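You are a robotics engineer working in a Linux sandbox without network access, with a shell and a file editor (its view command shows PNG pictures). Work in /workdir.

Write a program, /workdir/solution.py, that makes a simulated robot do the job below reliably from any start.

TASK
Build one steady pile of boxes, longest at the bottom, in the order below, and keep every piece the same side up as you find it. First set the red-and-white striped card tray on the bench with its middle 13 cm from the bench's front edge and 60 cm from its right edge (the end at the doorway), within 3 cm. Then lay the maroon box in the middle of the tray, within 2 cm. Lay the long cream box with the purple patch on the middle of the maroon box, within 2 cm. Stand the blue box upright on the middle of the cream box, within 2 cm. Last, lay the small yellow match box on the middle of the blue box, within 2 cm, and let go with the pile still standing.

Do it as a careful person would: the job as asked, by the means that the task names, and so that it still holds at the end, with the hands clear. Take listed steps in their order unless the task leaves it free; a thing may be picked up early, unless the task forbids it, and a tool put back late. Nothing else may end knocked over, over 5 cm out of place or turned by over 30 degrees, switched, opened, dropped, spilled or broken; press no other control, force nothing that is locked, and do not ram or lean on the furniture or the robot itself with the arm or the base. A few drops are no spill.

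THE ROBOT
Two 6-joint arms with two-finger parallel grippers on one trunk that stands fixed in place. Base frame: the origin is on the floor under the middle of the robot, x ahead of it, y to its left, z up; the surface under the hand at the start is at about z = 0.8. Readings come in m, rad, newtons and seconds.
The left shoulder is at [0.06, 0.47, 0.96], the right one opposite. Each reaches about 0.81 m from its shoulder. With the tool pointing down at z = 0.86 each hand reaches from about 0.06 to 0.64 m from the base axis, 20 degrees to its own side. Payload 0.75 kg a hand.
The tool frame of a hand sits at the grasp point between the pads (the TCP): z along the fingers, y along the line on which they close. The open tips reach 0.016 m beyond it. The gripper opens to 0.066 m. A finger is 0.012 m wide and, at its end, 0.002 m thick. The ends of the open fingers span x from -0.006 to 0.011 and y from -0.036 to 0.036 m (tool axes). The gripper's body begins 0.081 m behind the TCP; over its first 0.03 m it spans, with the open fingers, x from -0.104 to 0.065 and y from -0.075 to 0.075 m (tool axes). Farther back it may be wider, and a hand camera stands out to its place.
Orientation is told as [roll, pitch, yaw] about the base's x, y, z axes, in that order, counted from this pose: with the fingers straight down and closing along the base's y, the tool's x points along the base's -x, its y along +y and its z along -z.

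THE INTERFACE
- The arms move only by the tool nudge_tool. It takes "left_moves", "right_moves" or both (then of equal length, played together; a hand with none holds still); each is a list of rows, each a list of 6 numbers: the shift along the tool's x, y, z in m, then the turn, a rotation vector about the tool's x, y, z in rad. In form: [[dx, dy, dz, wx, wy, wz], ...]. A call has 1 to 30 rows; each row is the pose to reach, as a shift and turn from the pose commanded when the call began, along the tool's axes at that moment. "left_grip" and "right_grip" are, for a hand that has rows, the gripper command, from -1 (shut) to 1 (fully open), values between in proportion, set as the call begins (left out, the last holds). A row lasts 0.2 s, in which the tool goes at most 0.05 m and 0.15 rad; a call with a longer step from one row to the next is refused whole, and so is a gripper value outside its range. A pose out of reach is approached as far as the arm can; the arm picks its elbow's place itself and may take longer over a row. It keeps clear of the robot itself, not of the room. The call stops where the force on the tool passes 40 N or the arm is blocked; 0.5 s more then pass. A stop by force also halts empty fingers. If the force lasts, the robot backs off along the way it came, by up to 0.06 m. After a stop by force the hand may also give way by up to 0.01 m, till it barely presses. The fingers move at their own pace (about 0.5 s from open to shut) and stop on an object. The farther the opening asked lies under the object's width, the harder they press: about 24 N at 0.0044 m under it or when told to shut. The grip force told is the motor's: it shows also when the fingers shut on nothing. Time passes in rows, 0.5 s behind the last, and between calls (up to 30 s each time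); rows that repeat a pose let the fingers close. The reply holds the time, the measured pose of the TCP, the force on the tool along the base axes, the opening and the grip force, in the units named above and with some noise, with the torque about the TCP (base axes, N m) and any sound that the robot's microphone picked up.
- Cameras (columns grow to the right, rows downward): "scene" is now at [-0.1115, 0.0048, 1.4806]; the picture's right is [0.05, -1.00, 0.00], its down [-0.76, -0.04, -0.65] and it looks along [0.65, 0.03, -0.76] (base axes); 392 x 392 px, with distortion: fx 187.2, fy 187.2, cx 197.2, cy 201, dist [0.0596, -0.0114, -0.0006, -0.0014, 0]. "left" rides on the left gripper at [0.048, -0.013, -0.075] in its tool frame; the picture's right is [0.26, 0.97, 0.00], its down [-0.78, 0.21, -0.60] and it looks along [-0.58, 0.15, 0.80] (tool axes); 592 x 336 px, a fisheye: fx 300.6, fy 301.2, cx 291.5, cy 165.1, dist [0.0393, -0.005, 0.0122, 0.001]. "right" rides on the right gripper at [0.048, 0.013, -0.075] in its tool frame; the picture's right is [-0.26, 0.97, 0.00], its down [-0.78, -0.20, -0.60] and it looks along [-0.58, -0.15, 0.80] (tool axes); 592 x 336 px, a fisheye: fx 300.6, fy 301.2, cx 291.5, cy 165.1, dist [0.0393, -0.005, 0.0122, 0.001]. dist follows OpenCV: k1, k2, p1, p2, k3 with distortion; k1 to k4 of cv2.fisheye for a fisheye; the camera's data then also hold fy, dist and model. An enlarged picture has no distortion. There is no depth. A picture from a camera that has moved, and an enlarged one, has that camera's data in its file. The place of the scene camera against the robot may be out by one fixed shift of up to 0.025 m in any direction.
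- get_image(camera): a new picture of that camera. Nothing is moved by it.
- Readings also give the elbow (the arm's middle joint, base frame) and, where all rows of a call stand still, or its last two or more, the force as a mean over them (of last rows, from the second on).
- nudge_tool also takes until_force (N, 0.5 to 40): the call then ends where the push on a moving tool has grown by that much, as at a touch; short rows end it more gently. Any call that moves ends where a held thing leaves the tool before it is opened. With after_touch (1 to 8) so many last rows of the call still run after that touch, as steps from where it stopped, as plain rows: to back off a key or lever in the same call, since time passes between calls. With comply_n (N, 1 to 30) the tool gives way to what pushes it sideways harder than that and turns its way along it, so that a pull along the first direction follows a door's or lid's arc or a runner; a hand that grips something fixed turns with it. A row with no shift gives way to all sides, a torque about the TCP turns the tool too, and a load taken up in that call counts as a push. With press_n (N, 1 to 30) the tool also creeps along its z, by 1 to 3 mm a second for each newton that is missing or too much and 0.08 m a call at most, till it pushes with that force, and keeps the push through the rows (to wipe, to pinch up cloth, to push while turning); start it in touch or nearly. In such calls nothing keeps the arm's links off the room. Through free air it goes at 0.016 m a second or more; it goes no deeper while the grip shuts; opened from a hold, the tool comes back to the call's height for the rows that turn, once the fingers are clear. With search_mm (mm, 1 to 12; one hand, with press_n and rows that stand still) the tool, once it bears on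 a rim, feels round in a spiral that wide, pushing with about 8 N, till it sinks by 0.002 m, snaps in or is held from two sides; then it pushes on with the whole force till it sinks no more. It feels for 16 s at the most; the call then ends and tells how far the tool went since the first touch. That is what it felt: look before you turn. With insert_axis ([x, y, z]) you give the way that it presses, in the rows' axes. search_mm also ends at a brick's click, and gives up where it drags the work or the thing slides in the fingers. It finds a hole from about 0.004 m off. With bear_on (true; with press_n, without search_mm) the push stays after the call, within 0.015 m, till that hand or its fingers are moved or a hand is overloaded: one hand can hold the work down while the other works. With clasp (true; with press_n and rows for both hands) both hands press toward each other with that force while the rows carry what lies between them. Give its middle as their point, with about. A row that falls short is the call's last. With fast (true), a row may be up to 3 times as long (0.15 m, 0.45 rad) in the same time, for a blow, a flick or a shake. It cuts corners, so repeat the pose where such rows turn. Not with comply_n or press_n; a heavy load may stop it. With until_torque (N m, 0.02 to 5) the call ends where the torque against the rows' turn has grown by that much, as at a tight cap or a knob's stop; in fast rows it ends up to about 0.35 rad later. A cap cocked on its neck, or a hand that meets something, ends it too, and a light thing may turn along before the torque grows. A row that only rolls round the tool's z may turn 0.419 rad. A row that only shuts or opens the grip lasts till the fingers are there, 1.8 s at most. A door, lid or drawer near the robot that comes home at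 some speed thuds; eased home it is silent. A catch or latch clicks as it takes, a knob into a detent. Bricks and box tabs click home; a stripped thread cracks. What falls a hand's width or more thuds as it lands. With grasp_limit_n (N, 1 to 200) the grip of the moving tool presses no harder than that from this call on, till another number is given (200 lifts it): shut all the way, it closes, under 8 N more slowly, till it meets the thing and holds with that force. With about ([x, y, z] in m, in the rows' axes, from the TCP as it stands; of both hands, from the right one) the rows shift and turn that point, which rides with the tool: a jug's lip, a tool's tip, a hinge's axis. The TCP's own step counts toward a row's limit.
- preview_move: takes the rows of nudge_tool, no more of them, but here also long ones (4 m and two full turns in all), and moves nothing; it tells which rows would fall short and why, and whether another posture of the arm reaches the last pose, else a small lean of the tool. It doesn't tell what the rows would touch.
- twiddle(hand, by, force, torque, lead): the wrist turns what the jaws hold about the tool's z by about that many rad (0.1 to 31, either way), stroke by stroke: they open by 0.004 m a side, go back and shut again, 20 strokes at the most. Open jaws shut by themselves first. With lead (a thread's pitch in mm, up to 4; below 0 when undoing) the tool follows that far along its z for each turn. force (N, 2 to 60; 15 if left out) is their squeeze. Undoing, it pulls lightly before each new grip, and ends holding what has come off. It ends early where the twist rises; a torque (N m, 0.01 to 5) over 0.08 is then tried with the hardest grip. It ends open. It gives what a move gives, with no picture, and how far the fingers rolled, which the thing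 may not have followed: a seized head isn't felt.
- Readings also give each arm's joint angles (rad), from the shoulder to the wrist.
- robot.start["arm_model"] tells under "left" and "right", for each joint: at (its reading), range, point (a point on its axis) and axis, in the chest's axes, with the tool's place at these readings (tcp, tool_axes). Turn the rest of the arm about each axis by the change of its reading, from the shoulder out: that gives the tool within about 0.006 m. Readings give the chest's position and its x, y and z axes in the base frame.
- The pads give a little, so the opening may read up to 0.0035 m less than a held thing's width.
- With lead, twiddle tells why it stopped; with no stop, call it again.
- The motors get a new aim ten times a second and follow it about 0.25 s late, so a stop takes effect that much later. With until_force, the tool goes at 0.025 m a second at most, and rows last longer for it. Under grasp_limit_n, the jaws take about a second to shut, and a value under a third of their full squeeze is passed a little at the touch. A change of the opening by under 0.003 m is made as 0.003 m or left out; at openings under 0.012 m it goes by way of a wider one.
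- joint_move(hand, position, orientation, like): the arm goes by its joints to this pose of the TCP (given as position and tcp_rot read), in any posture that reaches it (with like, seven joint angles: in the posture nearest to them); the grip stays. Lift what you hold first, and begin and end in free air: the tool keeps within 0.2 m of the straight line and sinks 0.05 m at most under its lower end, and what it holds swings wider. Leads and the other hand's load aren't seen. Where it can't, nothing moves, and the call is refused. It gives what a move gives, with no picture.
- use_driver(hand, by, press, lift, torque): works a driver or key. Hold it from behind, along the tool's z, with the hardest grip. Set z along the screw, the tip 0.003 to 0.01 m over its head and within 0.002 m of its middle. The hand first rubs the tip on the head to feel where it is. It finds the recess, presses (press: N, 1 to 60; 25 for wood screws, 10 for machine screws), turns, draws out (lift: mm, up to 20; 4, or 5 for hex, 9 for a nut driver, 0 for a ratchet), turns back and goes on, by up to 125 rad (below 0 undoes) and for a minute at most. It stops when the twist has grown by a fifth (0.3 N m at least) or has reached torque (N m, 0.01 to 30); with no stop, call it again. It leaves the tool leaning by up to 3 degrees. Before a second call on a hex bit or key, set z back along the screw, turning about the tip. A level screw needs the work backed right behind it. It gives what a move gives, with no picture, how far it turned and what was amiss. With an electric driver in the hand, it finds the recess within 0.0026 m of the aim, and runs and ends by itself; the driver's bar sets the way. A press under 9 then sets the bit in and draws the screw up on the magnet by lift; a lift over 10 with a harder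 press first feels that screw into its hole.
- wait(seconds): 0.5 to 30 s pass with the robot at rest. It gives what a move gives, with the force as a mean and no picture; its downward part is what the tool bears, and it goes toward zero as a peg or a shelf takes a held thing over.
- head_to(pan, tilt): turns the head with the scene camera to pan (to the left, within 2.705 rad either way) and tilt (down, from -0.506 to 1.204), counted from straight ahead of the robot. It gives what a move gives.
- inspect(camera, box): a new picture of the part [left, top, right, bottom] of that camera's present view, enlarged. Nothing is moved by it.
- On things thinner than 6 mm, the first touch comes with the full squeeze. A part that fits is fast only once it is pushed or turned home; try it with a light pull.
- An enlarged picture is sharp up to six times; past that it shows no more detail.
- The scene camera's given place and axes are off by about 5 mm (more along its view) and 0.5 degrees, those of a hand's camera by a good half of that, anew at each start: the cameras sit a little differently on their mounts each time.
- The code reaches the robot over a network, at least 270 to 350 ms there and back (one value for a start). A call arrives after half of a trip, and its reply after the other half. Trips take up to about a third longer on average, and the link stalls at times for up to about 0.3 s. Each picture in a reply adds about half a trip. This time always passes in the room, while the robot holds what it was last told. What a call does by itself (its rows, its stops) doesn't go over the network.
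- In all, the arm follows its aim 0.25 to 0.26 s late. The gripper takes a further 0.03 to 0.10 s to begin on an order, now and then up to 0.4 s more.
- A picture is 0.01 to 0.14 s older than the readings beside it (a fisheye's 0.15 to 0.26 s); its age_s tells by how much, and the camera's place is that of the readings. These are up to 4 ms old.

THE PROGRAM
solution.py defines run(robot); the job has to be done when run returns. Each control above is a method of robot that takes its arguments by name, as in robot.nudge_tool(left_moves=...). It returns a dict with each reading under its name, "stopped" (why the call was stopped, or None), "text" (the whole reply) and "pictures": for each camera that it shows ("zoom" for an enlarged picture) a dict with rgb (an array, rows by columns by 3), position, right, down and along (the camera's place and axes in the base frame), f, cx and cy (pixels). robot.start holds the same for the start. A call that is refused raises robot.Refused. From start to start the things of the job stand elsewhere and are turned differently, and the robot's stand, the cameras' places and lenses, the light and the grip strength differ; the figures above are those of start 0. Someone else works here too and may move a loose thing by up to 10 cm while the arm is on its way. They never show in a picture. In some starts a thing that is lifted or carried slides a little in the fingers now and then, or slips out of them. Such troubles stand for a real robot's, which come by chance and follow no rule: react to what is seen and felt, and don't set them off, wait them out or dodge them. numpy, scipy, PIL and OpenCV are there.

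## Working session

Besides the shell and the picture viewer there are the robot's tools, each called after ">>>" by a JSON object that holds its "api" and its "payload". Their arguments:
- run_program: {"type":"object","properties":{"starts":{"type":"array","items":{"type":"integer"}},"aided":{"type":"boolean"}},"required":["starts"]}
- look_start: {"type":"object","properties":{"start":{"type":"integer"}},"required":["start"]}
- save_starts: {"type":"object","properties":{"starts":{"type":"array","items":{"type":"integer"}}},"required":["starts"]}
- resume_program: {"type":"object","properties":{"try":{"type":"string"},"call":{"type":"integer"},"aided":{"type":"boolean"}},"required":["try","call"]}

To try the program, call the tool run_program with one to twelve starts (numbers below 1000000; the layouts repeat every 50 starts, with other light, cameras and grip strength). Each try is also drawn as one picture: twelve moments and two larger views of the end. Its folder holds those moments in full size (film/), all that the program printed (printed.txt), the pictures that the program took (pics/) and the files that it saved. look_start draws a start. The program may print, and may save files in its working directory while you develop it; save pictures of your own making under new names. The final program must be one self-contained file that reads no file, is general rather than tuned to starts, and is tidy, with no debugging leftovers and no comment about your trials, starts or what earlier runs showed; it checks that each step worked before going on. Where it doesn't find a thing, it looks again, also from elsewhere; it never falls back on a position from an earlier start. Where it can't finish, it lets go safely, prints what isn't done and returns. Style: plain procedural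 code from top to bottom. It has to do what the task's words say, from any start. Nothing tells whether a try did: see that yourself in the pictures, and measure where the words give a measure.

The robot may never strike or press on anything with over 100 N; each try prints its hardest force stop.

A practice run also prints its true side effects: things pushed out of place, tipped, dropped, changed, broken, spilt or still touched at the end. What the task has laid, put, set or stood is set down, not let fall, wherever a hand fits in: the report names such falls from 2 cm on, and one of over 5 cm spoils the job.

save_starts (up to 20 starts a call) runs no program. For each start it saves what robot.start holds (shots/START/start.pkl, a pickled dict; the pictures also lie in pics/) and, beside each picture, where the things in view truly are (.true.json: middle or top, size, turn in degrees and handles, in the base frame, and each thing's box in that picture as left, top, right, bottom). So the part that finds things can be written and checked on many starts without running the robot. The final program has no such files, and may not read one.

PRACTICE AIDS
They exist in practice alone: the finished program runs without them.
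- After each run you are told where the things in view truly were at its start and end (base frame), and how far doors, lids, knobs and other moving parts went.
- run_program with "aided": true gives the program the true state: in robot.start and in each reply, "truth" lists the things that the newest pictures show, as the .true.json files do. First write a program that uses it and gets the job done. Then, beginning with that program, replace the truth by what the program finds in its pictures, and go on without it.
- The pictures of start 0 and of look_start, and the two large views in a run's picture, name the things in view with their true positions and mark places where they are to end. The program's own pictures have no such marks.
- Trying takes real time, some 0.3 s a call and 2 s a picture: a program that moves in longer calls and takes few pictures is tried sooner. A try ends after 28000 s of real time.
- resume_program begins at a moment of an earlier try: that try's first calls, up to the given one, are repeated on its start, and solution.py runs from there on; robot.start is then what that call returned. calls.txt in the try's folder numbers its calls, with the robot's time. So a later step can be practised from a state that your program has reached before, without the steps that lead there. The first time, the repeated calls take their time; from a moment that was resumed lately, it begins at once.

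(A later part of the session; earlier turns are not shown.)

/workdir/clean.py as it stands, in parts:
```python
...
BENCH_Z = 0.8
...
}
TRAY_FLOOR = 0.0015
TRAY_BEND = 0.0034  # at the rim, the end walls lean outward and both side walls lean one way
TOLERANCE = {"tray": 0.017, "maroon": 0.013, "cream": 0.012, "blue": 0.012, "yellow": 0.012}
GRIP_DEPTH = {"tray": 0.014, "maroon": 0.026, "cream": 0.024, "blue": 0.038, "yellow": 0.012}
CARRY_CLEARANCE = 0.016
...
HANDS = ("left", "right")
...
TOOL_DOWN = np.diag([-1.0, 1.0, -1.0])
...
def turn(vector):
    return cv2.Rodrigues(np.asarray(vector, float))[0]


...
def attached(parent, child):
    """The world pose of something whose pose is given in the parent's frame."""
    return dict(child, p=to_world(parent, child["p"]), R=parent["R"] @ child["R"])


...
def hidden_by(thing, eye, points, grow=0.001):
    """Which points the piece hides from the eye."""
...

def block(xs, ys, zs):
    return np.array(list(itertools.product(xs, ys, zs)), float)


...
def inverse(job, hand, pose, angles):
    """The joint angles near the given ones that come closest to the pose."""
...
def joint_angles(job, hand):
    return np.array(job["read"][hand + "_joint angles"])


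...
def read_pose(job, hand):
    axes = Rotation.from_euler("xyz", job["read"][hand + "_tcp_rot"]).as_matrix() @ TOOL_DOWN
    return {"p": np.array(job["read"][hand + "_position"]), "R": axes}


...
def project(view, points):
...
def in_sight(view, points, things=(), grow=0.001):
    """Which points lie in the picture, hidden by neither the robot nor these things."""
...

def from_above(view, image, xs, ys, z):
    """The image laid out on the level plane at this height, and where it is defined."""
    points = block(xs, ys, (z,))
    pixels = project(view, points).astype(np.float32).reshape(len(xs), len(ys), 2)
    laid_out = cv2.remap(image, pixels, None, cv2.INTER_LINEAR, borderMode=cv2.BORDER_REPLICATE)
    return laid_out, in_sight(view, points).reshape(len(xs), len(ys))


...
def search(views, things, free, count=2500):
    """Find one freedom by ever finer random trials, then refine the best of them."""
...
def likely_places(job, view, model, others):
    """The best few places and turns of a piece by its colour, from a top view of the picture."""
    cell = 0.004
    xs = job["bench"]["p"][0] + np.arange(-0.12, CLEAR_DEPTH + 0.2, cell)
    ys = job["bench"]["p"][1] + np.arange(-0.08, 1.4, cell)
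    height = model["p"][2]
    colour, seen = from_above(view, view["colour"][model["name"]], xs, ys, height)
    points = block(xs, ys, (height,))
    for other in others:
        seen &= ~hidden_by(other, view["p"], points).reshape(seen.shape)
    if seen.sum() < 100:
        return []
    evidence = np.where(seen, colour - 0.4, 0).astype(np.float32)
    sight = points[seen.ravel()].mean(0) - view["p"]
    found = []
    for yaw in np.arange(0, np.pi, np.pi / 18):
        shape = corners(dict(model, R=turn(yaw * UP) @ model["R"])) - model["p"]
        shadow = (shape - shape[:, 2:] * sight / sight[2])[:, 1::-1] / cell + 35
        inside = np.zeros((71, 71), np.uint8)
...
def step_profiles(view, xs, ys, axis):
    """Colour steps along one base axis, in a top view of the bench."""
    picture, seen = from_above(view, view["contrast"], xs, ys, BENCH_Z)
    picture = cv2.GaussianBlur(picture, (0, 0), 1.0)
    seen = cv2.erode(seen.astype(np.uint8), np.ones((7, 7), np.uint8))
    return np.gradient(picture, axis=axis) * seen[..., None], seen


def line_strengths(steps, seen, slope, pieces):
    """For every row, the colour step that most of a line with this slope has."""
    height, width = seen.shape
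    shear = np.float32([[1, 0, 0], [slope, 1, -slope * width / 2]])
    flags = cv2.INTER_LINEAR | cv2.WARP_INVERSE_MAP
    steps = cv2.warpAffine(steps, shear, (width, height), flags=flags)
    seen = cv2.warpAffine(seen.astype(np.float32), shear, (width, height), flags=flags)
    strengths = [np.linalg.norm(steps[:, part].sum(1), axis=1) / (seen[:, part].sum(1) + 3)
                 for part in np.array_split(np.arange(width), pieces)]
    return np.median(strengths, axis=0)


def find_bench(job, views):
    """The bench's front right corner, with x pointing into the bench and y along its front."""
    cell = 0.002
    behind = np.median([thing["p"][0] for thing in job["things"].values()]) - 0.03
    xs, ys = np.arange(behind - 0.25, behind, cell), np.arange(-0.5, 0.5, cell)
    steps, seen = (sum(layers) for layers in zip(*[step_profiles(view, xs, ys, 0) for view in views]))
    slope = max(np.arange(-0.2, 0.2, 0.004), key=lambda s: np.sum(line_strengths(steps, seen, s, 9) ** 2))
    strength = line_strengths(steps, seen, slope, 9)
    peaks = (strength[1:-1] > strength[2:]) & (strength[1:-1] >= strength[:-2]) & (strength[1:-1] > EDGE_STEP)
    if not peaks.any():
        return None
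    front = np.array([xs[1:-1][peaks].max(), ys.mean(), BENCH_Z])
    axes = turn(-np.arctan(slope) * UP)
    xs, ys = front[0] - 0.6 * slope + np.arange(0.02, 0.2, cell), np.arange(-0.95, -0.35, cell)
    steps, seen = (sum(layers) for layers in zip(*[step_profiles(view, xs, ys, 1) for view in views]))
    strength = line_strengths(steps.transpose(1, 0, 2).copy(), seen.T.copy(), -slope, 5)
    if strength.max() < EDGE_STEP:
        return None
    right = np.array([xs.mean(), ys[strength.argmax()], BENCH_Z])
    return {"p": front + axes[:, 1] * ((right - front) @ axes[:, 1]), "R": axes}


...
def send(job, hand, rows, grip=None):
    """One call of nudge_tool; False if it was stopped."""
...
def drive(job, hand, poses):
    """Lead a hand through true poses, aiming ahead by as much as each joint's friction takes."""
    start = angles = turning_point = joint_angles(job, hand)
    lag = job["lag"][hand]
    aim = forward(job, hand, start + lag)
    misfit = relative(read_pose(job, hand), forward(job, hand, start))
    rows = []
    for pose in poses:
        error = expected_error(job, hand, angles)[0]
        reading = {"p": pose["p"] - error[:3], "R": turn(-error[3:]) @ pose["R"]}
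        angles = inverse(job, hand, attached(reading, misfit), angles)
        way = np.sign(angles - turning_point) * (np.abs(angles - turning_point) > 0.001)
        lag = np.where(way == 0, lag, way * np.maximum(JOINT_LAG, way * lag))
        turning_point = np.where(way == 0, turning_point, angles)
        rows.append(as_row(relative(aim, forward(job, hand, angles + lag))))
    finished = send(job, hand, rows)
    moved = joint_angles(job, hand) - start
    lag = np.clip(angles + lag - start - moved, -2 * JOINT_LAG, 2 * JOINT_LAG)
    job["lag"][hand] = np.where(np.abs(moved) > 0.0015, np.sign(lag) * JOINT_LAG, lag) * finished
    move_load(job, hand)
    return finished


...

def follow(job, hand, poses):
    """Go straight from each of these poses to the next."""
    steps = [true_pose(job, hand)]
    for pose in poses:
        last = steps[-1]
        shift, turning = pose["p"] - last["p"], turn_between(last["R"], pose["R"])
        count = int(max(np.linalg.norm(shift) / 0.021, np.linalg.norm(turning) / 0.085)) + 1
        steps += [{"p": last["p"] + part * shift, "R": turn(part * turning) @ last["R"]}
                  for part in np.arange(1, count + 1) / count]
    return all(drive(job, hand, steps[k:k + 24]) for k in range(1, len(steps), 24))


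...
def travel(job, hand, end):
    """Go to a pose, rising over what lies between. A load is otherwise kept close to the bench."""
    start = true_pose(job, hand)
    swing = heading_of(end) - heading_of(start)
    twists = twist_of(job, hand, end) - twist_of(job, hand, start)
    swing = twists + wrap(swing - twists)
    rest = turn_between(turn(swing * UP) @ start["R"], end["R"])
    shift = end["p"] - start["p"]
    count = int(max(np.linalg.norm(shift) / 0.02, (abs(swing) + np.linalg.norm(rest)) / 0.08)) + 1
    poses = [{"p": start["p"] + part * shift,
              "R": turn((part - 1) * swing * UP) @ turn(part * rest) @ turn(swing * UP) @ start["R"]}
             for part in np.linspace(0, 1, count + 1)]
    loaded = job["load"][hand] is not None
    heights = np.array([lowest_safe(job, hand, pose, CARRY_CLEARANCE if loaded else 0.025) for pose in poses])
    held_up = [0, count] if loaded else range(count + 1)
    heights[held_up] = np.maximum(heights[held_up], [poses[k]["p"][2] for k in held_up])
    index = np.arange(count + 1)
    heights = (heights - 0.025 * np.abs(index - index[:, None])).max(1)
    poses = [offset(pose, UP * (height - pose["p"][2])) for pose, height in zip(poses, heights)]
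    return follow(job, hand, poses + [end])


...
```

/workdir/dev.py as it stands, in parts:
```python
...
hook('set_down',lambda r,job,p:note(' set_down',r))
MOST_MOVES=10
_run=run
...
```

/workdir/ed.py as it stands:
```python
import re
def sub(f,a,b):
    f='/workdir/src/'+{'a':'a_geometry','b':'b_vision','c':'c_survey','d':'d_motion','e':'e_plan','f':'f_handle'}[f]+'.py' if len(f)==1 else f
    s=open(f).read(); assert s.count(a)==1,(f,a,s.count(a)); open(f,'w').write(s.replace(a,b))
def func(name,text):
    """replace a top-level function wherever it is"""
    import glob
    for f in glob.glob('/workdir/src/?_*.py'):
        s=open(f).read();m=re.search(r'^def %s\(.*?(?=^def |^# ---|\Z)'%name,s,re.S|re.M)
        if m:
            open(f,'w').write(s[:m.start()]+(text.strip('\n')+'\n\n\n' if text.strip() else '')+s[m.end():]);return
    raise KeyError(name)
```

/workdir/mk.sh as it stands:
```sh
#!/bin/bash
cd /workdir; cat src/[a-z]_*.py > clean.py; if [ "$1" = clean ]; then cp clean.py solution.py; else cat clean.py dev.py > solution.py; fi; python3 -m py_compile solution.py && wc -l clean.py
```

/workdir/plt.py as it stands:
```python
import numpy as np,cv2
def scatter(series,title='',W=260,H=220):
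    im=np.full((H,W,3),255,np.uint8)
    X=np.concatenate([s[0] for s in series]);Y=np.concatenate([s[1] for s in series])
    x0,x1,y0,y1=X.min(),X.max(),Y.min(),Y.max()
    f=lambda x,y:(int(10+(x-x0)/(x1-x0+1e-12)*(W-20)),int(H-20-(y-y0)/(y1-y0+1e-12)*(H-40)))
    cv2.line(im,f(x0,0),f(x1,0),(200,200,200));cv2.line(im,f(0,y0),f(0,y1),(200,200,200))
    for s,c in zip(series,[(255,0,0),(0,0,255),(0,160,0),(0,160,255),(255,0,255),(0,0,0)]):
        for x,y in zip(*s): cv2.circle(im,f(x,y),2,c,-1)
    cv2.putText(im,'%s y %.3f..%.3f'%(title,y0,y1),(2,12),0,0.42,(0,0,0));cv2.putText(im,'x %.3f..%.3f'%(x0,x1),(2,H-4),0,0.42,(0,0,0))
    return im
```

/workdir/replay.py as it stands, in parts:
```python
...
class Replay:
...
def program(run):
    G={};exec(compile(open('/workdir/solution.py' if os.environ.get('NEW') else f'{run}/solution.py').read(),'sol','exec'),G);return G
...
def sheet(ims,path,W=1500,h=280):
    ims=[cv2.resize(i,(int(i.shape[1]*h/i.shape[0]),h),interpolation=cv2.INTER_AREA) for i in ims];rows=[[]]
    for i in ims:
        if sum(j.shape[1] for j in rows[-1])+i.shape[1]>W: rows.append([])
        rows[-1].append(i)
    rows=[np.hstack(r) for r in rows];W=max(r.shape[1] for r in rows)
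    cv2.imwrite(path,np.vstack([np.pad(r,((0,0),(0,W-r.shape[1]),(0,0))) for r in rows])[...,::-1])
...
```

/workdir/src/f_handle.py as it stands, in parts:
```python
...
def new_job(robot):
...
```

```bash
cd /workdir && cat > t16.py <<'E'
from replay import *
run=glob.glob(f'runs/{sys.argv[1]}*')[0];spans=[tuple(map(int,s.split('-'))) for s in sys.argv[2].split(',')]
G=program(run);globals().update({k:v for k,v in G.items() if k not in('run','Done')});r=Replay(run);job=new_job(r)
cmd={h:dict(p=read_pose(job,h)['p'],R=TOOL_DOWN) for h in HANDS};I=[0,1,3,4,5,6]
f=lambda v:' '.join('%4d'%x for x in np.rint(v[I]*1000))
last={}
for k,(n,a,rep) in enumerate(r.log,1):
    if n!='nudge_tool':continue
    job['read']=rep
    for h in HANDS:
        if h+'_moves' in a:
            row=np.array(a[h+'_moves'][-1]);cmd[h]=attached(cmd[h],dict(p=row[:3],R=turn(row[3:])))
            if rep['stopped']: cmd[h]=read_pose(job,h)
            q=joint_angles(job,h);qc=inverse(job,h,cmd[h],q)
            if any(s[0]<=k<=s[-1] for s in spans): print(k,h[0],len(a[h+'_moves']),'dcmd',f(qc-last[h][0]),'| dq',f(q-last[h][1]),'| lag',f(qc-q),'|',rep['clock'])
            last[h]=(qc,q)
print(r.log[160][2]['text'])
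E
python3 t16.py 010 36-42,75-86,152-162
```

```text
37 l 1 dcmd   10   17  -11    2  -12    7 | dq    8   16   -7    2  -12    2 | lag    4    7   -2   15  -20   -8 | 42.5
38 l 1 dcmd   -4    1   -2   -6    8    0 | dq    0    2   -2    2   -2    0 | lag   -1    6   -2    7   -9   -8 | 43.7
39 l 1 dcmd   -4    1   -2   -3    4    0 | dq   -3    3   -7   -2   11   -2 | lag   -2    4    3    5  -16   -6 | 44.7
40 l 3 dcmd   63  132  -89   16  -75   16 | dq   59  124  -77    5  -75   16 | lag    2   11   -9   17  -16   -6 | 46.2
41 l 1 dcmd   -6    7  -10    4    7    1 | dq   -2   10  -15   11    0    5 | lag   -2    9   -4   10   -8  -10 | 47.4
42 l 3 dcmd    0    0    0    0    0    0 | dq   -1    4   -6    1    3    6 | lag   -1    5    2    9  -11  -16 | 49.1
76 r 3 dcmd    0    0    0    0    0    0 | dq    2    0    3   -2   -6    0 | lag    2  -12    1    2   -9    2 | 94.3
77 r 3 dcmd  -25  251 -315  -47  100 -127 | dq  -19  229 -291  -44   91 -120 | lag   -4   11  -23   -1    0   -5 | 95.9
78 r 1 dcmd    7  -48    1   -3   -2    8 | dq    0    1  -14   -3   12    0 | lag    3  -38   -9   -1  -14    4 | 97.0
79 r 1 dcmd    2  -16   15   -1  -14    6 | dq    3  -15   -4   -2   -7    5 | lag    2  -40   10   -1  -21    5 | 98.1
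80 r 1 dcmd    0    1   16   -1   -6    1 | dq    0   -5   25   -2  -19    5 | lag    2  -34    1    1   -7    1 | 99.1
82 r 1 dcmd    5   64  -15  -15  -12   20 | dq    5   24   -6  -10   -3   11 | lag    2    6   -8   -4  -16    9 | 100.9
83 r 1 dcmd   -7    5   -8   -1   -4    1 | dq   -1    7   -8   -4   -4    5 | lag   -4    4   -8   -1  -16    5 | 102.0
84 r 1 dcmd   -1  -38    1    3    8   -4 | dq    0    0   -4   -1    2    5 | lag   -5  -34   -3    2  -11   -4 | 103.0
85 r 1 dcmd   -4   80  -16    0  -35   -6 | dq   -6   40   -7    1  -38   -8 | lag   -3    7  -13    2   -8   -2 | 104.4
86 r 3 dcmd    0    0    0    0    0    0 | dq    0    2   -5    2    1    0 | lag   -3    5   -8    0   -9   -2 | 106.7
153 r 3 dcmd  129   93   28  -36 -165   97 | dq  127   75   12  -37 -155   96 | lag    4   11    6    0  -16    0 | 199.4
154 r 1 dcmd    2  -52    6   11   -4  -14 | dq    4   -8    1    0   -5   -4 | lag    1  -34   11   10  -16  -10 | 200.5
155 r 1 dcmd   -2   -9    2    8    8   -2 | dq    0   -9    0    9    2   -2 | lag   -1  -33   13    9  -10  -10 | 201.6
157 r 1 dcmd   12   49    5    1  -29    9 | dq    6    7    9    5  -21    0 | lag    5    9   10    5  -18   -1 | 203.5
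158 r 1 dcmd   -8    8    0   -2   -4  -10 | dq   -1    9    2    4   -6   -8 | lag   -1    7    8   -1  -16   -3 | 204.8
159 r 1 dcmd   -1  -37  -15   -4    8    7 | dq   -2    0    2   -4    2    3 | lag    0  -29   -9   -1   -9    0 | 205.8
160 r 1 dcmd    0   -2   -4   -1    2    3 | dq    0    0  -13    0   11    4 | lag    0  -32    1   -2  -19    0 | 207.1
161 r 2 dcmd   10   50   -2   10  -30    0 | dq    9   17   -1    7  -49   -2 | lag    1    1   -1    1    1    2 | 208.8
162 r 4 dcmd  -45 -132  -35  -29  150   17 | dq  -44 -108  -23  -22  143    3 | lag    0  -23  -13   -6    8   16 | 210.6
clock: 208.8
left_position: [0.2859, 0.4361, 1.1009]
left_tcp_rot: [-0.056, 0.045, 0.052]
left_wrist_force: [-0.6, -0.4, -1.1]
left_wrist_torque: [-0.12, -0.26, 0.0]
left_gripper_width: 0.0658
left_grasp_force: 0.0
left_joint angles: [0.094, -0.4, 0.0, 1.834, 0.063, 1.744, 0.157]
left_elbow: [-0.002, 0.4758, 1.259]
right_position: [0.4903, -0.2467, 0.8525]
right_tcp_rot: [-0.068, -0.253, 1.691]
right_wrist_force: [-3.4, -2.2, 2.4]
right_wrist_torque: [-0.01, 0.03, 0.07]
right_gripper_width: 0.0658
right_grasp_force: 0.2
right_joint angles: [0.386, 0.499, 0.0, 1.592, 0.279, 0.934, -1.452]
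right_elbow: [0.2419, -0.3961, 1.195]
right joints allow a turn about the tool's z of: [4.363, -1.571]
chest position: [0.0, 0.0002, 0.96]
chest axes: [[1.0, 0.0001, 0.0001], [-0.0001, 1.0, 0.0], [-0.0001, 0.0, 1.0]]
head pan, tilt: [0.002, 0.93]
stops so far: 1, the hardest at 40 N
stopped in row 2 (right hand): the force on the tool passed its limit at 40 N (the readings are from after the stop); the commanded pose is now the measured one
```

```bash
cd /workdir && python3 - <<'E'
from ed import *
sub('a','TRAY_FLOOR = 0.0015','TRAY_FLOOR = 0.0035')
sub('a','"tray": 0.014, "maroon": 0.026','"tray": 0.013, "maroon": 0.026')
sub('d','finished = send(job, hand, rows)','finished = send(job, hand, rows + rows[-1:])')
sub('d','''def follow(job, hand, poses):
    """Go straight from each of these poses to the next."""''','''def follow(job, hand, poses, pace=0.005):
    """Go straight from each of these poses to the next, by so many metres a row."""''')
sub('d','np.linalg.norm(shift) / 0.021, np.linalg.norm(turning) / 0.085)) + 1','np.linalg.norm(shift), np.linalg.norm(turning) / 4) / pace) + 1')
sub('d','return follow(job, hand, poses + [end])','return follow(job, hand, poses + [end], 0.021)')
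sub('/workdir/dev.py','MOST_MOVES=10','MOST_MOVES=11')
E
./mk.sh
```

```text
1421 clean.py
```

>>> {"api": "run_program", "payload": {"starts": [0,2,3,4,5,6], "aided": true}}

```text
start 0: the program ran to its end; ended at 530 s after 337 calls; force stops 0; side effects: none; picture: runs/011_start0/film.png
truly, at the start (base frame, m): striped card tray middle [0.397, 0.333, 0.81], turned 0.0 degrees; bench front strip top [0.41, 0.03, 0.8], turned -90.0 degrees; maroon fuse box middle [0.45, -0.202, 0.82], turned -90.0 degrees; striped card tray top [0.397, 0.333, 0.802], turned 0.0 degrees; gasket shellac box middle [0.361, -0.189, 0.818], turned -90.0 degrees; blue spark plug box middle [0.42, 0.089, 0.844], turned 85.0 degrees; yellow match box middle [0.343, 0.064, 0.807], turned -18.0 degrees; black knurled idle screw middle [0.657, -0.18, 0.912], turned 168.0 degrees; teal solenoid coil middle [0.595, -0.252, 0.825], turned -125.0 degrees; thread tape spool middle [0.595, -0.14, 0.813], turned -80.0 degrees; hex key middle [0.575, -0.381, 0.807], turned -88.0 degrees; knurled coil nut middle [0.655, -0.31, 0.811], turned -90.0 degrees; green screwdriver middle [0.612, -0.466, 0.817], turned -107.0 degrees; black-lidded gas reducer middle [0.733, -0.167, 0.857], turned 168.0 degrees
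truly, at the end (base frame, m): striped card tray middle [0.409, 0.002, 0.81], turned -90.0 degrees; bench front strip top [0.41, 0.03, 0.8], turned -90.0 degrees; maroon fuse box middle [0.415, 0.003, 0.824], turned -91.0 degrees; striped card tray top [0.409, 0.002, 0.802], turned -90.0 degrees; gasket shellac box middle [0.416, 0.004, 0.862], turned -90.0 degrees; blue spark plug box middle [0.416, 0.004, 0.924], turned -1.0 degrees; yellow match box middle [0.418, 0.008, 0.975], turned 74.0 degrees; hex key middle [0.575, -0.381, 0.807], turned -88.0 degrees; cotton waste wad middle [0.622, 0.508, 0.82]; green screwdriver middle [0.612, -0.466, 0.817], turned -107.0 degrees; teal solenoid coil middle [0.595, -0.252, 0.825], turned -125.0 degrees
truly, parts that move: probe rod slides from -85 (shut) to 0 (open) mm: -0 at the start, -0 to -0 on the way, -0 at the end; vice jaw slides from 0 (shut) to 80 (open) mm: 0 at the start, 0 to 0 on the way, 0 at the end
The pile is built.

start 2: the program ran to its end; ended at 471 s after 310 calls; force stops 0; side effects: none; picture: runs/011_start2/film.png
truly, at the start (base frame, m): striped card tray middle [0.412, 0.384, 0.81], turned 0.0 degrees; bench front strip top [0.41, 0.03, 0.8], turned -90.0 degrees; maroon fuse box middle [0.508, -0.192, 0.82], turned -90.0 degrees; striped card tray top [0.412, 0.384, 0.802], turned 0.0 degrees; gasket shellac box middle [0.389, -0.223, 0.818], turned -90.0 degrees; blue spark plug box middle [0.442, 0.107, 0.844], turned 27.0 degrees; yellow match box middle [0.3, -0.011, 0.807], turned 95.0 degrees; teal solenoid coil middle [0.595, -0.252, 0.825], turned -125.0 degrees; black knurled idle screw middle [0.657, -0.18, 0.912], turned 168.0 degrees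; thread tape spool middle [0.595, -0.14, 0.813], turned -80.0 degrees; hex key middle [0.575, -0.381, 0.807], turned -88.0 degrees; knurled coil nut middle [0.655, -0.31, 0.811], turned -90.0 degrees; green screwdriver middle [0.612, -0.466, 0.817], turned -107.0 degrees; black-lidded gas reducer middle [0.733, -0.167, 0.857], turned 168.0 degrees; 19 mm spanner middle [0.705, -0.437, 0.809], turned -87.0 degrees
truly, at the end (base frame, m): striped card tray middle [0.414, -0.004, 0.81], turned -90.0 degrees; bench front strip top [0.41, 0.03, 0.8], turned -90.0 degrees; maroon fuse box middle [0.414, -0.002, 0.824], turned -89.0 degrees; striped card tray top [0.414, -0.004, 0.802], turned -90.0 degrees; gasket shellac box middle [0.415, 0.0, 0.862], turned -90.0 degrees; blue spark plug box middle [0.418, -0.001, 0.924], turned 0.0 degrees; yellow match box middle [0.418, 0.0, 0.975], turned 74.0 degrees; hex key middle [0.575, -0.381, 0.807], turned -88.0 degrees; green screwdriver middle [0.612, -0.466, 0.817], turned -107.0 degrees; teal solenoid coil middle [0.595, -0.252, 0.825], turned -125.0 degrees; cotton waste wad middle [0.622, 0.508, 0.82]
truly, parts that move: probe rod slides from -85 (shut) to 0 (open) mm: -0 at the start, -0 to -0 on the way, -0 at the end; red test key slides from 0 (shut) to 4 (open) mm: -0 at the start, -0 to -0 on the way, -0 at the end; vice jaw slides from 0 (shut) to 80 (open) mm: 0 at the start, 0 to 0 on the way, 0 at the end
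The pile is built.

start 3: the program ran to its end; ended at 511 s after 316 calls; force stops 0; side effects: none; picture: runs/011_start3/film.png
truly, at the start (base frame, m): striped card tray middle [0.419, 0.323, 0.81], turned 0.0 degrees; bench front strip top [0.41, 0.08, 0.8], turned -90.0 degrees; maroon fuse box middle [0.437, -0.15, 0.82], turned -90.0 degrees; striped card tray top [0.419, 0.323, 0.802], turned 0.0 degrees; gasket shellac box middle [0.346, -0.204, 0.818], turned -90.0 degrees; blue spark plug box middle [0.491, 0.018, 0.844], turned 84.0 degrees; yellow match box middle [0.369, 0.132, 0.807], turned -56.0 degrees; thread tape spool middle [0.595, -0.09, 0.813], turned -80.0 degrees; black knurled idle screw middle [0.657, -0.13, 0.912], turned 168.0 degrees; teal solenoid coil middle [0.595, -0.202, 0.825], turned -125.0 degrees
truly, at the end (base frame, m): striped card tray middle [0.458, 0.051, 0.81], turned -90.0 degrees; bench front strip top [0.41, 0.08, 0.8], turned -90.0 degrees; maroon fuse box middle [0.457, 0.051, 0.824], turned -90.0 degrees; striped card tray top [0.458, 0.051, 0.802], turned -90.0 degrees; gasket shellac box middle [0.458, 0.054, 0.862], turned -90.0 degrees; blue spark plug box middle [0.455, 0.052, 0.924], turned 0.0 degrees; yellow match box middle [0.453, 0.054, 0.975], turned -74.0 degrees; hex key middle [0.575, -0.331, 0.807], turned -88.0 degrees; green screwdriver middle [0.612, -0.416, 0.817], turned -107.0 degrees; teal solenoid coil middle [0.595, -0.202, 0.825], turned -125.0 degrees; cotton waste wad middle [0.622, 0.558, 0.82]
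truly, parts that move: probe rod slides from -85 (shut) to 0 (open) mm: -0 at the start, -0 to -0 on the way, -0 at the end; vice jaw slides from 0 (shut) to 80 (open) mm: 0 at the start, 0 to 0 on the way, 0 at the end; vice screw bar turns from 0 (shut) to 200 (open) degrees: 0 at the start, 0 to 0 on the way, 0 at the end
The pile is built.

start 4: the program ran to its end; ended at 525 s after 326 calls; force stops 0; side effects: none; picture: runs/011_start4/film.png
truly, at the start (base frame, m): striped card tray middle [0.441, 0.345, 0.81], turned 0.0 degrees; bench front strip top [0.46, 0.08, 0.8], turned -90.0 degrees; maroon fuse box middle [0.463, -0.173, 0.82], turned -90.0 degrees; striped card tray top [0.441, 0.345, 0.802], turned 0.0 degrees; gasket shellac box middle [0.402, -0.22, 0.818], turned -90.0 degrees; blue spark plug box middle [0.441, 0.198, 0.844], turned -21.0 degrees; yellow match box middle [0.409, 0.011, 0.807], turned -65.0 degrees; thread tape spool middle [0.645, -0.09, 0.813], turned -80.0 degrees; teal solenoid coil middle [0.645, -0.202, 0.825], turned -125.0 degrees; black knurled idle screw middle [0.707, -0.13, 0.912], turned 168.0 degrees; hex key middle [0.625, -0.331, 0.807], turned -88.0 degrees; knurled coil nut middle [0.705, -0.26, 0.811], turned -90.0 degrees
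truly, at the end (base frame, m): striped card tray middle [0.462, 0.051, 0.81], turned -90.0 degrees; bench front strip top [0.46, 0.08, 0.8], turned -90.0 degrees; maroon fuse box middle [0.463, 0.051, 0.824], turned -90.0 degrees; striped card tray top [0.462, 0.051, 0.802], turned -90.0 degrees; gasket shellac box middle [0.464, 0.051, 0.862], turned -90.0 degrees; blue spark plug box middle [0.462, 0.051, 0.924], turned -76.0 degrees; yellow match box middle [0.462, 0.051, 0.975], turned 74.0 degrees; hex key middle [0.625, -0.331, 0.807], turned -88.0 degrees
truly, parts that move: probe rod slides from -85 (shut) to 0 (open) mm: -0 at the start, -0 to -0 on the way, -0 at the end; vice jaw slides from 0 (shut) to 80 (open) mm: 0 at the start, 0 to 0 on the way, 0 at the end
The pile is built.

start 5: the program ran to its end; ended at 526 s after 342 calls; force stops 0; side effects: none; picture: runs/011_start5/film.png
truly, at the start (base frame, m): striped card tray middle [0.429, 0.28, 0.81], turned 0.0 degrees; bench front strip top [0.41, -0.02, 0.8], turned -90.0 degrees; maroon fuse box middle [0.496, -0.228, 0.82], turned -90.0 degrees; striped card tray top [0.429, 0.28, 0.802], turned 0.0 degrees; gasket shellac box middle [0.376, -0.316, 0.818], turned -90.0 degrees; blue spark plug box middle [0.393, -0.048, 0.844], turned 89.0 degrees; yellow match box middle [0.307, -0.013, 0.807], turned -63.0 degrees; black knurled idle screw middle [0.657, -0.23, 0.912], turned 168.0 degrees; teal solenoid coil middle [0.595, -0.302, 0.825], turned -125.0 degrees; hex key middle [0.575, -0.431, 0.807], turned -88.0 degrees; thread tape spool middle [0.595, -0.19, 0.813], turned -80.0 degrees; knurled coil nut middle [0.655, -0.36, 0.811], turned -90.0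 degrees; green screwdriver middle [0.612, -0.516, 0.817], turned -107.0 degrees; black-lidded gas reducer middle [0.733, -0.217, 0.857], turned 168.0 degrees; 19 mm spanner middle [0.705, -0.487, 0.809], turned -87.0 degrees
truly, at the end (base frame, m): striped card tray middle [0.413, -0.05, 0.81], turned -90.0 degrees; bench front strip top [0.41, -0.02, 0.8], turned -90.0 degrees; maroon fuse box middle [0.414, -0.05, 0.824], turned -90.0 degrees; striped card tray top [0.413, -0.05, 0.802], turned -90.0 degrees; gasket shellac box middle [0.415, -0.049, 0.862], turned -90.0 degrees; blue spark plug box middle [0.415, -0.049, 0.924], turned 92.0 degrees; yellow match box middle [0.413, -0.051, 0.975], turned -73.0 degrees; hex key middle [0.575, -0.431, 0.807], turned -88.0 degrees; teal solenoid coil middle [0.595, -0.302, 0.825], turned -125.0 degrees
truly, parts that move: probe rod slides from -85 (shut) to 0 (open) mm: -0 at the start, -0 to -0 on the way, -0 at the end; vice jaw slides from 0 (shut) to 80 (open) mm: 0 at the start, 0 to 0 on the way, 0 at the end; vice screw bar turns from 0 (shut) to 200 (open) degrees: 0 at the start, 0 to 0 on the way, 0 at the end
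The pile is built.

start 6: the program ran to its end; ended at 521 s after 330 calls; force stops 0; side effects: none; picture: runs/011_start6/film.png
truly, at the start (base frame, m): striped card tray middle [0.384, 0.372, 0.81], turned 0.0 degrees; bench front strip top [0.41, 0.03, 0.8], turned -90.0 degrees; maroon fuse box middle [0.511, -0.191, 0.82], turned -90.0 degrees; striped card tray top [0.384, 0.372, 0.802], turned 0.0 degrees; gasket shellac box middle [0.353, -0.242, 0.818], turned -90.0 degrees; blue spark plug box middle [0.499, 0.085, 0.844], turned 135.0 degrees; yellow match box middle [0.307, 0.049, 0.807], turned -118.0 degrees; thread tape spool middle [0.595, -0.14, 0.813], turned -80.0 degrees; black knurled idle screw middle [0.657, -0.181, 0.912], turned 168.0 degrees; teal solenoid coil middle [0.595, -0.252, 0.825], turned -125.0 degrees; hex key middle [0.575, -0.381, 0.807], turned -88.0 degrees; knurled coil nut middle [0.655, -0.31, 0.811], turned -90.0 degrees; black-lidded gas reducer middle [0.733, -0.168, 0.857], turned 168.0 degrees; floral cloth middle [0.718, 0.178, 0.804], its own corners [[0.534, 0.384, 0.801], [0.549, -0.03, 0.801], [0.893, -0.03, 0.801], [0.877, 0.394, 0.801]], 84% lying open
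truly, at the end (base frame, m): striped card tray middle [0.413, -0.002, 0.81], turned -89.0 degrees; bench front strip top [0.41, 0.03, 0.8], turned -90.0 degrees; maroon fuse box middle [0.414, -0.001, 0.824], turned -90.0 degrees; striped card tray top [0.413, -0.002, 0.802], turned -89.0 degrees; gasket shellac box middle [0.417, 0.001, 0.862], turned -88.0 degrees; blue spark plug box middle [0.416, 0.002, 0.924], turned 92.0 degrees; yellow match box middle [0.417, 0.003, 0.975], turned -104.0 degrees; hex key middle [0.575, -0.381, 0.807], turned -88.0 degrees; green screwdriver middle [0.612, -0.466, 0.817], turned -107.0 degrees; teal solenoid coil middle [0.595, -0.252, 0.825], turned -125.0 degrees; cotton waste wad middle [0.622, 0.508, 0.82]
truly, parts that move: vice jaw slides from 0 (shut) to 80 (open) mm: 0 at the start, 0 to 0 on the way, 0 at the end; vice screw bar turns from 0 (shut) to 200 (open) degrees: 0 at the start, 0 to 0 on the way, 0 at the end; probe rod slides from -85 (shut) to 0 (open) mm: -0 at the start, -0 to -0 on the way, -0 at the end; red test key slides from 0 (shut) to 4 (open) mm: -0 at the start, -0 to -0 on the way, -0 at the end
The pile is built.
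```

```bash
cd /workdir && cat > rep.py <<'E'
import sys,glob,re
for d in sorted(glob.glob(f'/workdir/runs/{sys.argv[1]}*'),key=lambda d:int(d.split('start')[1])):
    try: L=open(d+'/notes.txt').read().split('\n')
    except: print(d,'no notes');continue
    seq=' '.join(l.split()[2][0]+l.split()[3][0].upper() for l in L if ' PLAN ' in l)
    sv=[l for l in L if ' survey ' in l]
    print('==',d.split('/')[-1],seq,'|',sv and sv[0].split('goal')[1].split('mount')[0],L[-2].strip())
    for l in L:
        bad=re.search('False|FAILED|None|none|STOPPED|TEXT|REFUSED|MISSING|rror|SLID|!!',l)
        m=re.search(r'innov \[(.*?)\] \[(.*?)\] (\d+)/(\d+)',l)
        if m and int(m[3])<0.75*int(m[4]): bad=True
        if bad: print('   ',re.sub(' +',' ',l)[:170])
E
python3 rep.py 011
cat > t17.py <<'E'
from replay import *
from plt import scatter
ims=[];pl=[]
for run in sys.argv[1:]:
    G=program('runs/'+run);r=Replay('runs/'+run,24);fb=G['find_bench'];globals().update({k:v for k,v in G.items() if k not in('run','Done','program')})
    def spy(job,views):
        cell=.002;behind=np.median([t['p'][0] for t in job['things'].values()])-0.03
        xs,ys=np.arange(behind-.25,behind,cell),np.arange(-.5,.5,cell)
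        steps,seen=(sum(l) for l in zip(*[step_profiles(v,xs,ys,0) for v in views]))
        slope=max(np.arange(-0.2,0.2,0.004),key=lambda s:np.sum(line_strengths(steps,seen,s,9)**2))
        pl.append(scatter([(xs,np.minimum(line_strengths(steps,seen,slope,9),0.3))],'%s %.3f'%(run,slope),500,250))
        ims.append(np.hstack([v['rgb'] for v in views[::-1]]));raise Done
    G['find_bench']=spy
    try:G['run'](r)
    except Done:pass
sheet([np.hstack([cv2.resize(i,(750,250)),p[...,::-1]]) for i,p in zip(ims,pl)],'v/a.png',1300,250)
E
python3 t17.py 011_start3 011_start0 011_start4
```

```text
== 011_start0 bL yR tL mR mR cR bL yR |  [401.6  -4.1 800. ] yaw -0.2  337 cpu 29 clock 526.6
    159 still_there maroon False 30/92 c0.25
    159 pick_up False width 0.0661
== 011_start2 bL yR tL mR cR bL yR |  [408.6 -10.2 800. ] yaw -0.5  310 cpu 26 clock 468.5
== 011_start3 bL yL tL mR cR bL yL |  [449.1  48.1 800. ] yaw 0.5  316 cpu 27 clock 508.2
== 011_start4 bL yR tL mR cR bL yR |  [456.8  60.  800. ] yaw 0.0  326 cpu 27 clock 521.5
    172 settle False [-1.2 -0.6 -4.8] 0.6
    299 settle False [ 0.1 -1.2 -8.1] 0.7
== 011_start5 bR bR yL tL mR cR bR yL |  [426.1 -50.  800. ] yaw 0.0  342 cpu 29 clock 522.7
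     35 sight FAILED right blue
     36 pick_up False width 0.0661
== 011_start6 bL yR tL mR cR bL yR yR |  [414.8 -10.  800. ] yaw 0.0  330 cpu 28 clock 517.5
    276 sight FAILED right yellow
    277 pick_up False width 0.0575
```

View /workdir/v/a.png

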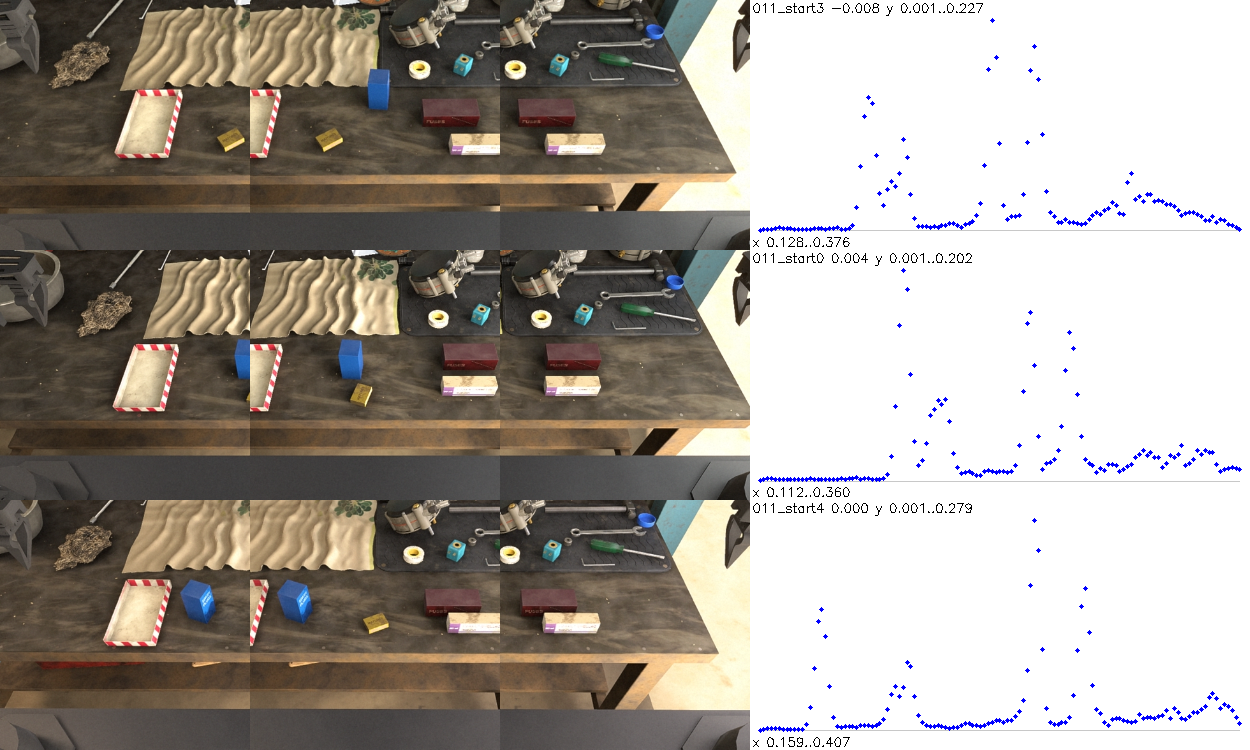

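```bash
cd /workdir && python3 - <<'E'
from ed import *
func('step_profiles','''
def step_profiles(job, views, xs, ys, axis):
    """Colour steps along one base axis in a top view of the bench, summed over the pictures."""
    steps, counts = 0, 0
    for view in views:
        picture, seen = from_above(view, view["contrast"], xs, ys, BENCH_Z, job["things"].values())
        seen = cv2.erode(seen.astype(np.uint8), np.ones((7, 7), np.uint8))
        steps += np.gradient(cv2.GaussianBlur(picture, (0, 0), 1.0), axis=axis) * seen[..., None]
        counts += seen
    return steps, counts
''')
func('line_strengths','''
def line_strengths(steps, seen, slope, pieces):
    """For every row, the colour step that most of a line with this slope has in common."""
    height, width = seen.shape
    shear = np.float32([[1, 0, 0], [slope, 1, -slope * width / 2]])
    flags = cv2.INTER_LINEAR | cv2.WARP_INVERSE_MAP
    steps = cv2.warpAffine(steps, shear, (width, height), flags=flags)
    seen = cv2.warpAffine(seen.astype(np.float32), shear, (width, height), flags=flags)
    means = [steps[:, part].sum(1) / (seen[:, part].sum(1, keepdims=True) + 3)
             for part in np.array_split(np.arange(width), pieces)]
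    return np.linalg.norm(np.median(means, axis=0), axis=1)
''')
sub('c','steps, seen = (sum(layers) for layers in zip(*[step_profiles(view, xs, ys, 0) for view in views]))','steps, seen = step_profiles(job, views, xs, ys, 0)')
sub('c','steps, seen = (sum(layers) for layers in zip(*[step_profiles(view, xs, ys, 1) for view in views]))','steps, seen = step_profiles(job, views, xs, ys, 1)')
func('from_above','''
def from_above(view, image, xs, ys, z, things):
    """The image laid out on the level plane at this height, and where nothing hides that."""
    points = block(xs, ys, (z,))
    pixels = project(view, points).astype(np.float32).reshape(len(xs), len(ys), 2)
    laid_out = cv2.remap(image, pixels, None, cv2.INTER_LINEAR, borderMode=cv2.BORDER_REPLICATE)
    return laid_out, in_sight(view, points, things).reshape(len(xs), len(ys))
''')
sub('c','''xs, ys, height)
    points = block(xs, ys, (height,))
    for other in others:
        seen &= ~hidden_by(other, view["p"], points).reshape(seen.shape)
''','''xs, ys, height, others)
    points = block(xs, ys, (height,))
''')
sub('a','''def block(xs, ys, zs):
    return np.array(list(itertools.product(xs, ys, zs)), float)''','''def block(xs, ys, zs):
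    return np.stack(np.meshgrid(xs, ys, zs, indexing="ij"), axis=-1).reshape(-1, 3).astype(float)''')
sub('/workdir/t17.py','steps,seen=(sum(l) for l in zip(*[step_profiles(v,xs,ys,0) for v in views]))','steps,seen=step_profiles(job,views,xs,ys,0)')
sub('/workdir/t17.py',"""        ims.append(np.hstack([v['rgb'] for v in views[::-1]]));raise Done""","""        xs,ys=fb(job,views)['p'][0]+np.arange(0.02,0.2,cell),np.arange(-.95,-.35,cell);steps,seen=step_profiles(job,views,xs,ys,1)
        pl.append(scatter([(ys,line_strengths(steps.transpose(1,0,2).copy(),seen.T.copy(),-slope,5))],'right',250,250));raise Done""")
sub('/workdir/t17.py',"sheet([np.hstack([cv2.resize(i,(750,250)),p[...,::-1]]) for i,p in zip(ims,pl)],'v/a.png',1300,250)","sheet(pl,'v/a.png',1300,200)")
E
./mk.sh; NEW=1 python3 t17.py 011_start3 011_start0 011_start4 011_start2 011_start5 011_start6; cp v/a.png v/b.png; python3 replay.py 011_start5 30-35; cp v/a.png v/c.png; python3 replay.py 011_start6 270-276; python3 - <<'E'
import cv2,numpy as np
I=[cv2.imread('/workdir/v/%s.png'%n) for n in 'bca'];W=max(i.shape[1] for i in I)
cv2.imwrite('/workdir/v/a.png',np.vstack([np.pad(i,((0,0),(0,W-i.shape[1]),(0,0))) for i in I]))
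E
sed -n '/^ 3[0-6] /p' runs/011_start5/notes.txt | cut -c1-150; sed -n '/^27[0-9] /p;/^28[0-9] /p' runs/011_start6/notes.txt | cut -c1-150 | grep -v 'seen [tcbm]'
```

```text
1422 clean.py
3 pictures
4 pictures
 30 PLAN blue right cost 3.2 lean 10 head 89>-0 reach 0.531>0.400 open 0.066 to [ 466.1 -570.   843.6] 
 32   still_there blue True 52/53 c1.00
 33   sight right innov [16.3  1.3 -3.6] [-0.5 -2.6  4.2] 57/58 c0.79
 34   settle True [ 0.7  0.8 -0.6] 0.4
 35   sight FAILED right blue
 36  pick_up False width 0.0661
270    seen yellow [ 456.3 -389.1  807.5] yaw 29.4 tilt 0.0 | err [  5.3 -11.1   0.5] yaw -0.6 truetilt 0 33/33 c0.56
270 PLAN yellow right cost 1.7 lean 30 head 29>77 reach 0.310>0.532 open 0.058 to [421.4 -10.9 974.3] 
272   still_there yellow True 32/33 c0.54
273   sight right innov [ 1.8  2.9 -0.3] [ 0.4 -0.2  0.1] 36/36 c0.70
275   settle True [ 1.3 -1.4  0.7] 0.3
276   sight FAILED right yellow
277  pick_up False width 0.0575
288    seen yellow [ 496.7 -357.1  807.5] yaw 29.3 tilt 0.0 | err [  5.7 -11.1   0.5] yaw 0.3 truetilt 0 30/30 c0.63
288 PLAN yellow right cost 1.7 lean 30 head 29>77 reach 0.354>0.532 open 0.058 to [421.4 -10.9 974.3] 
```

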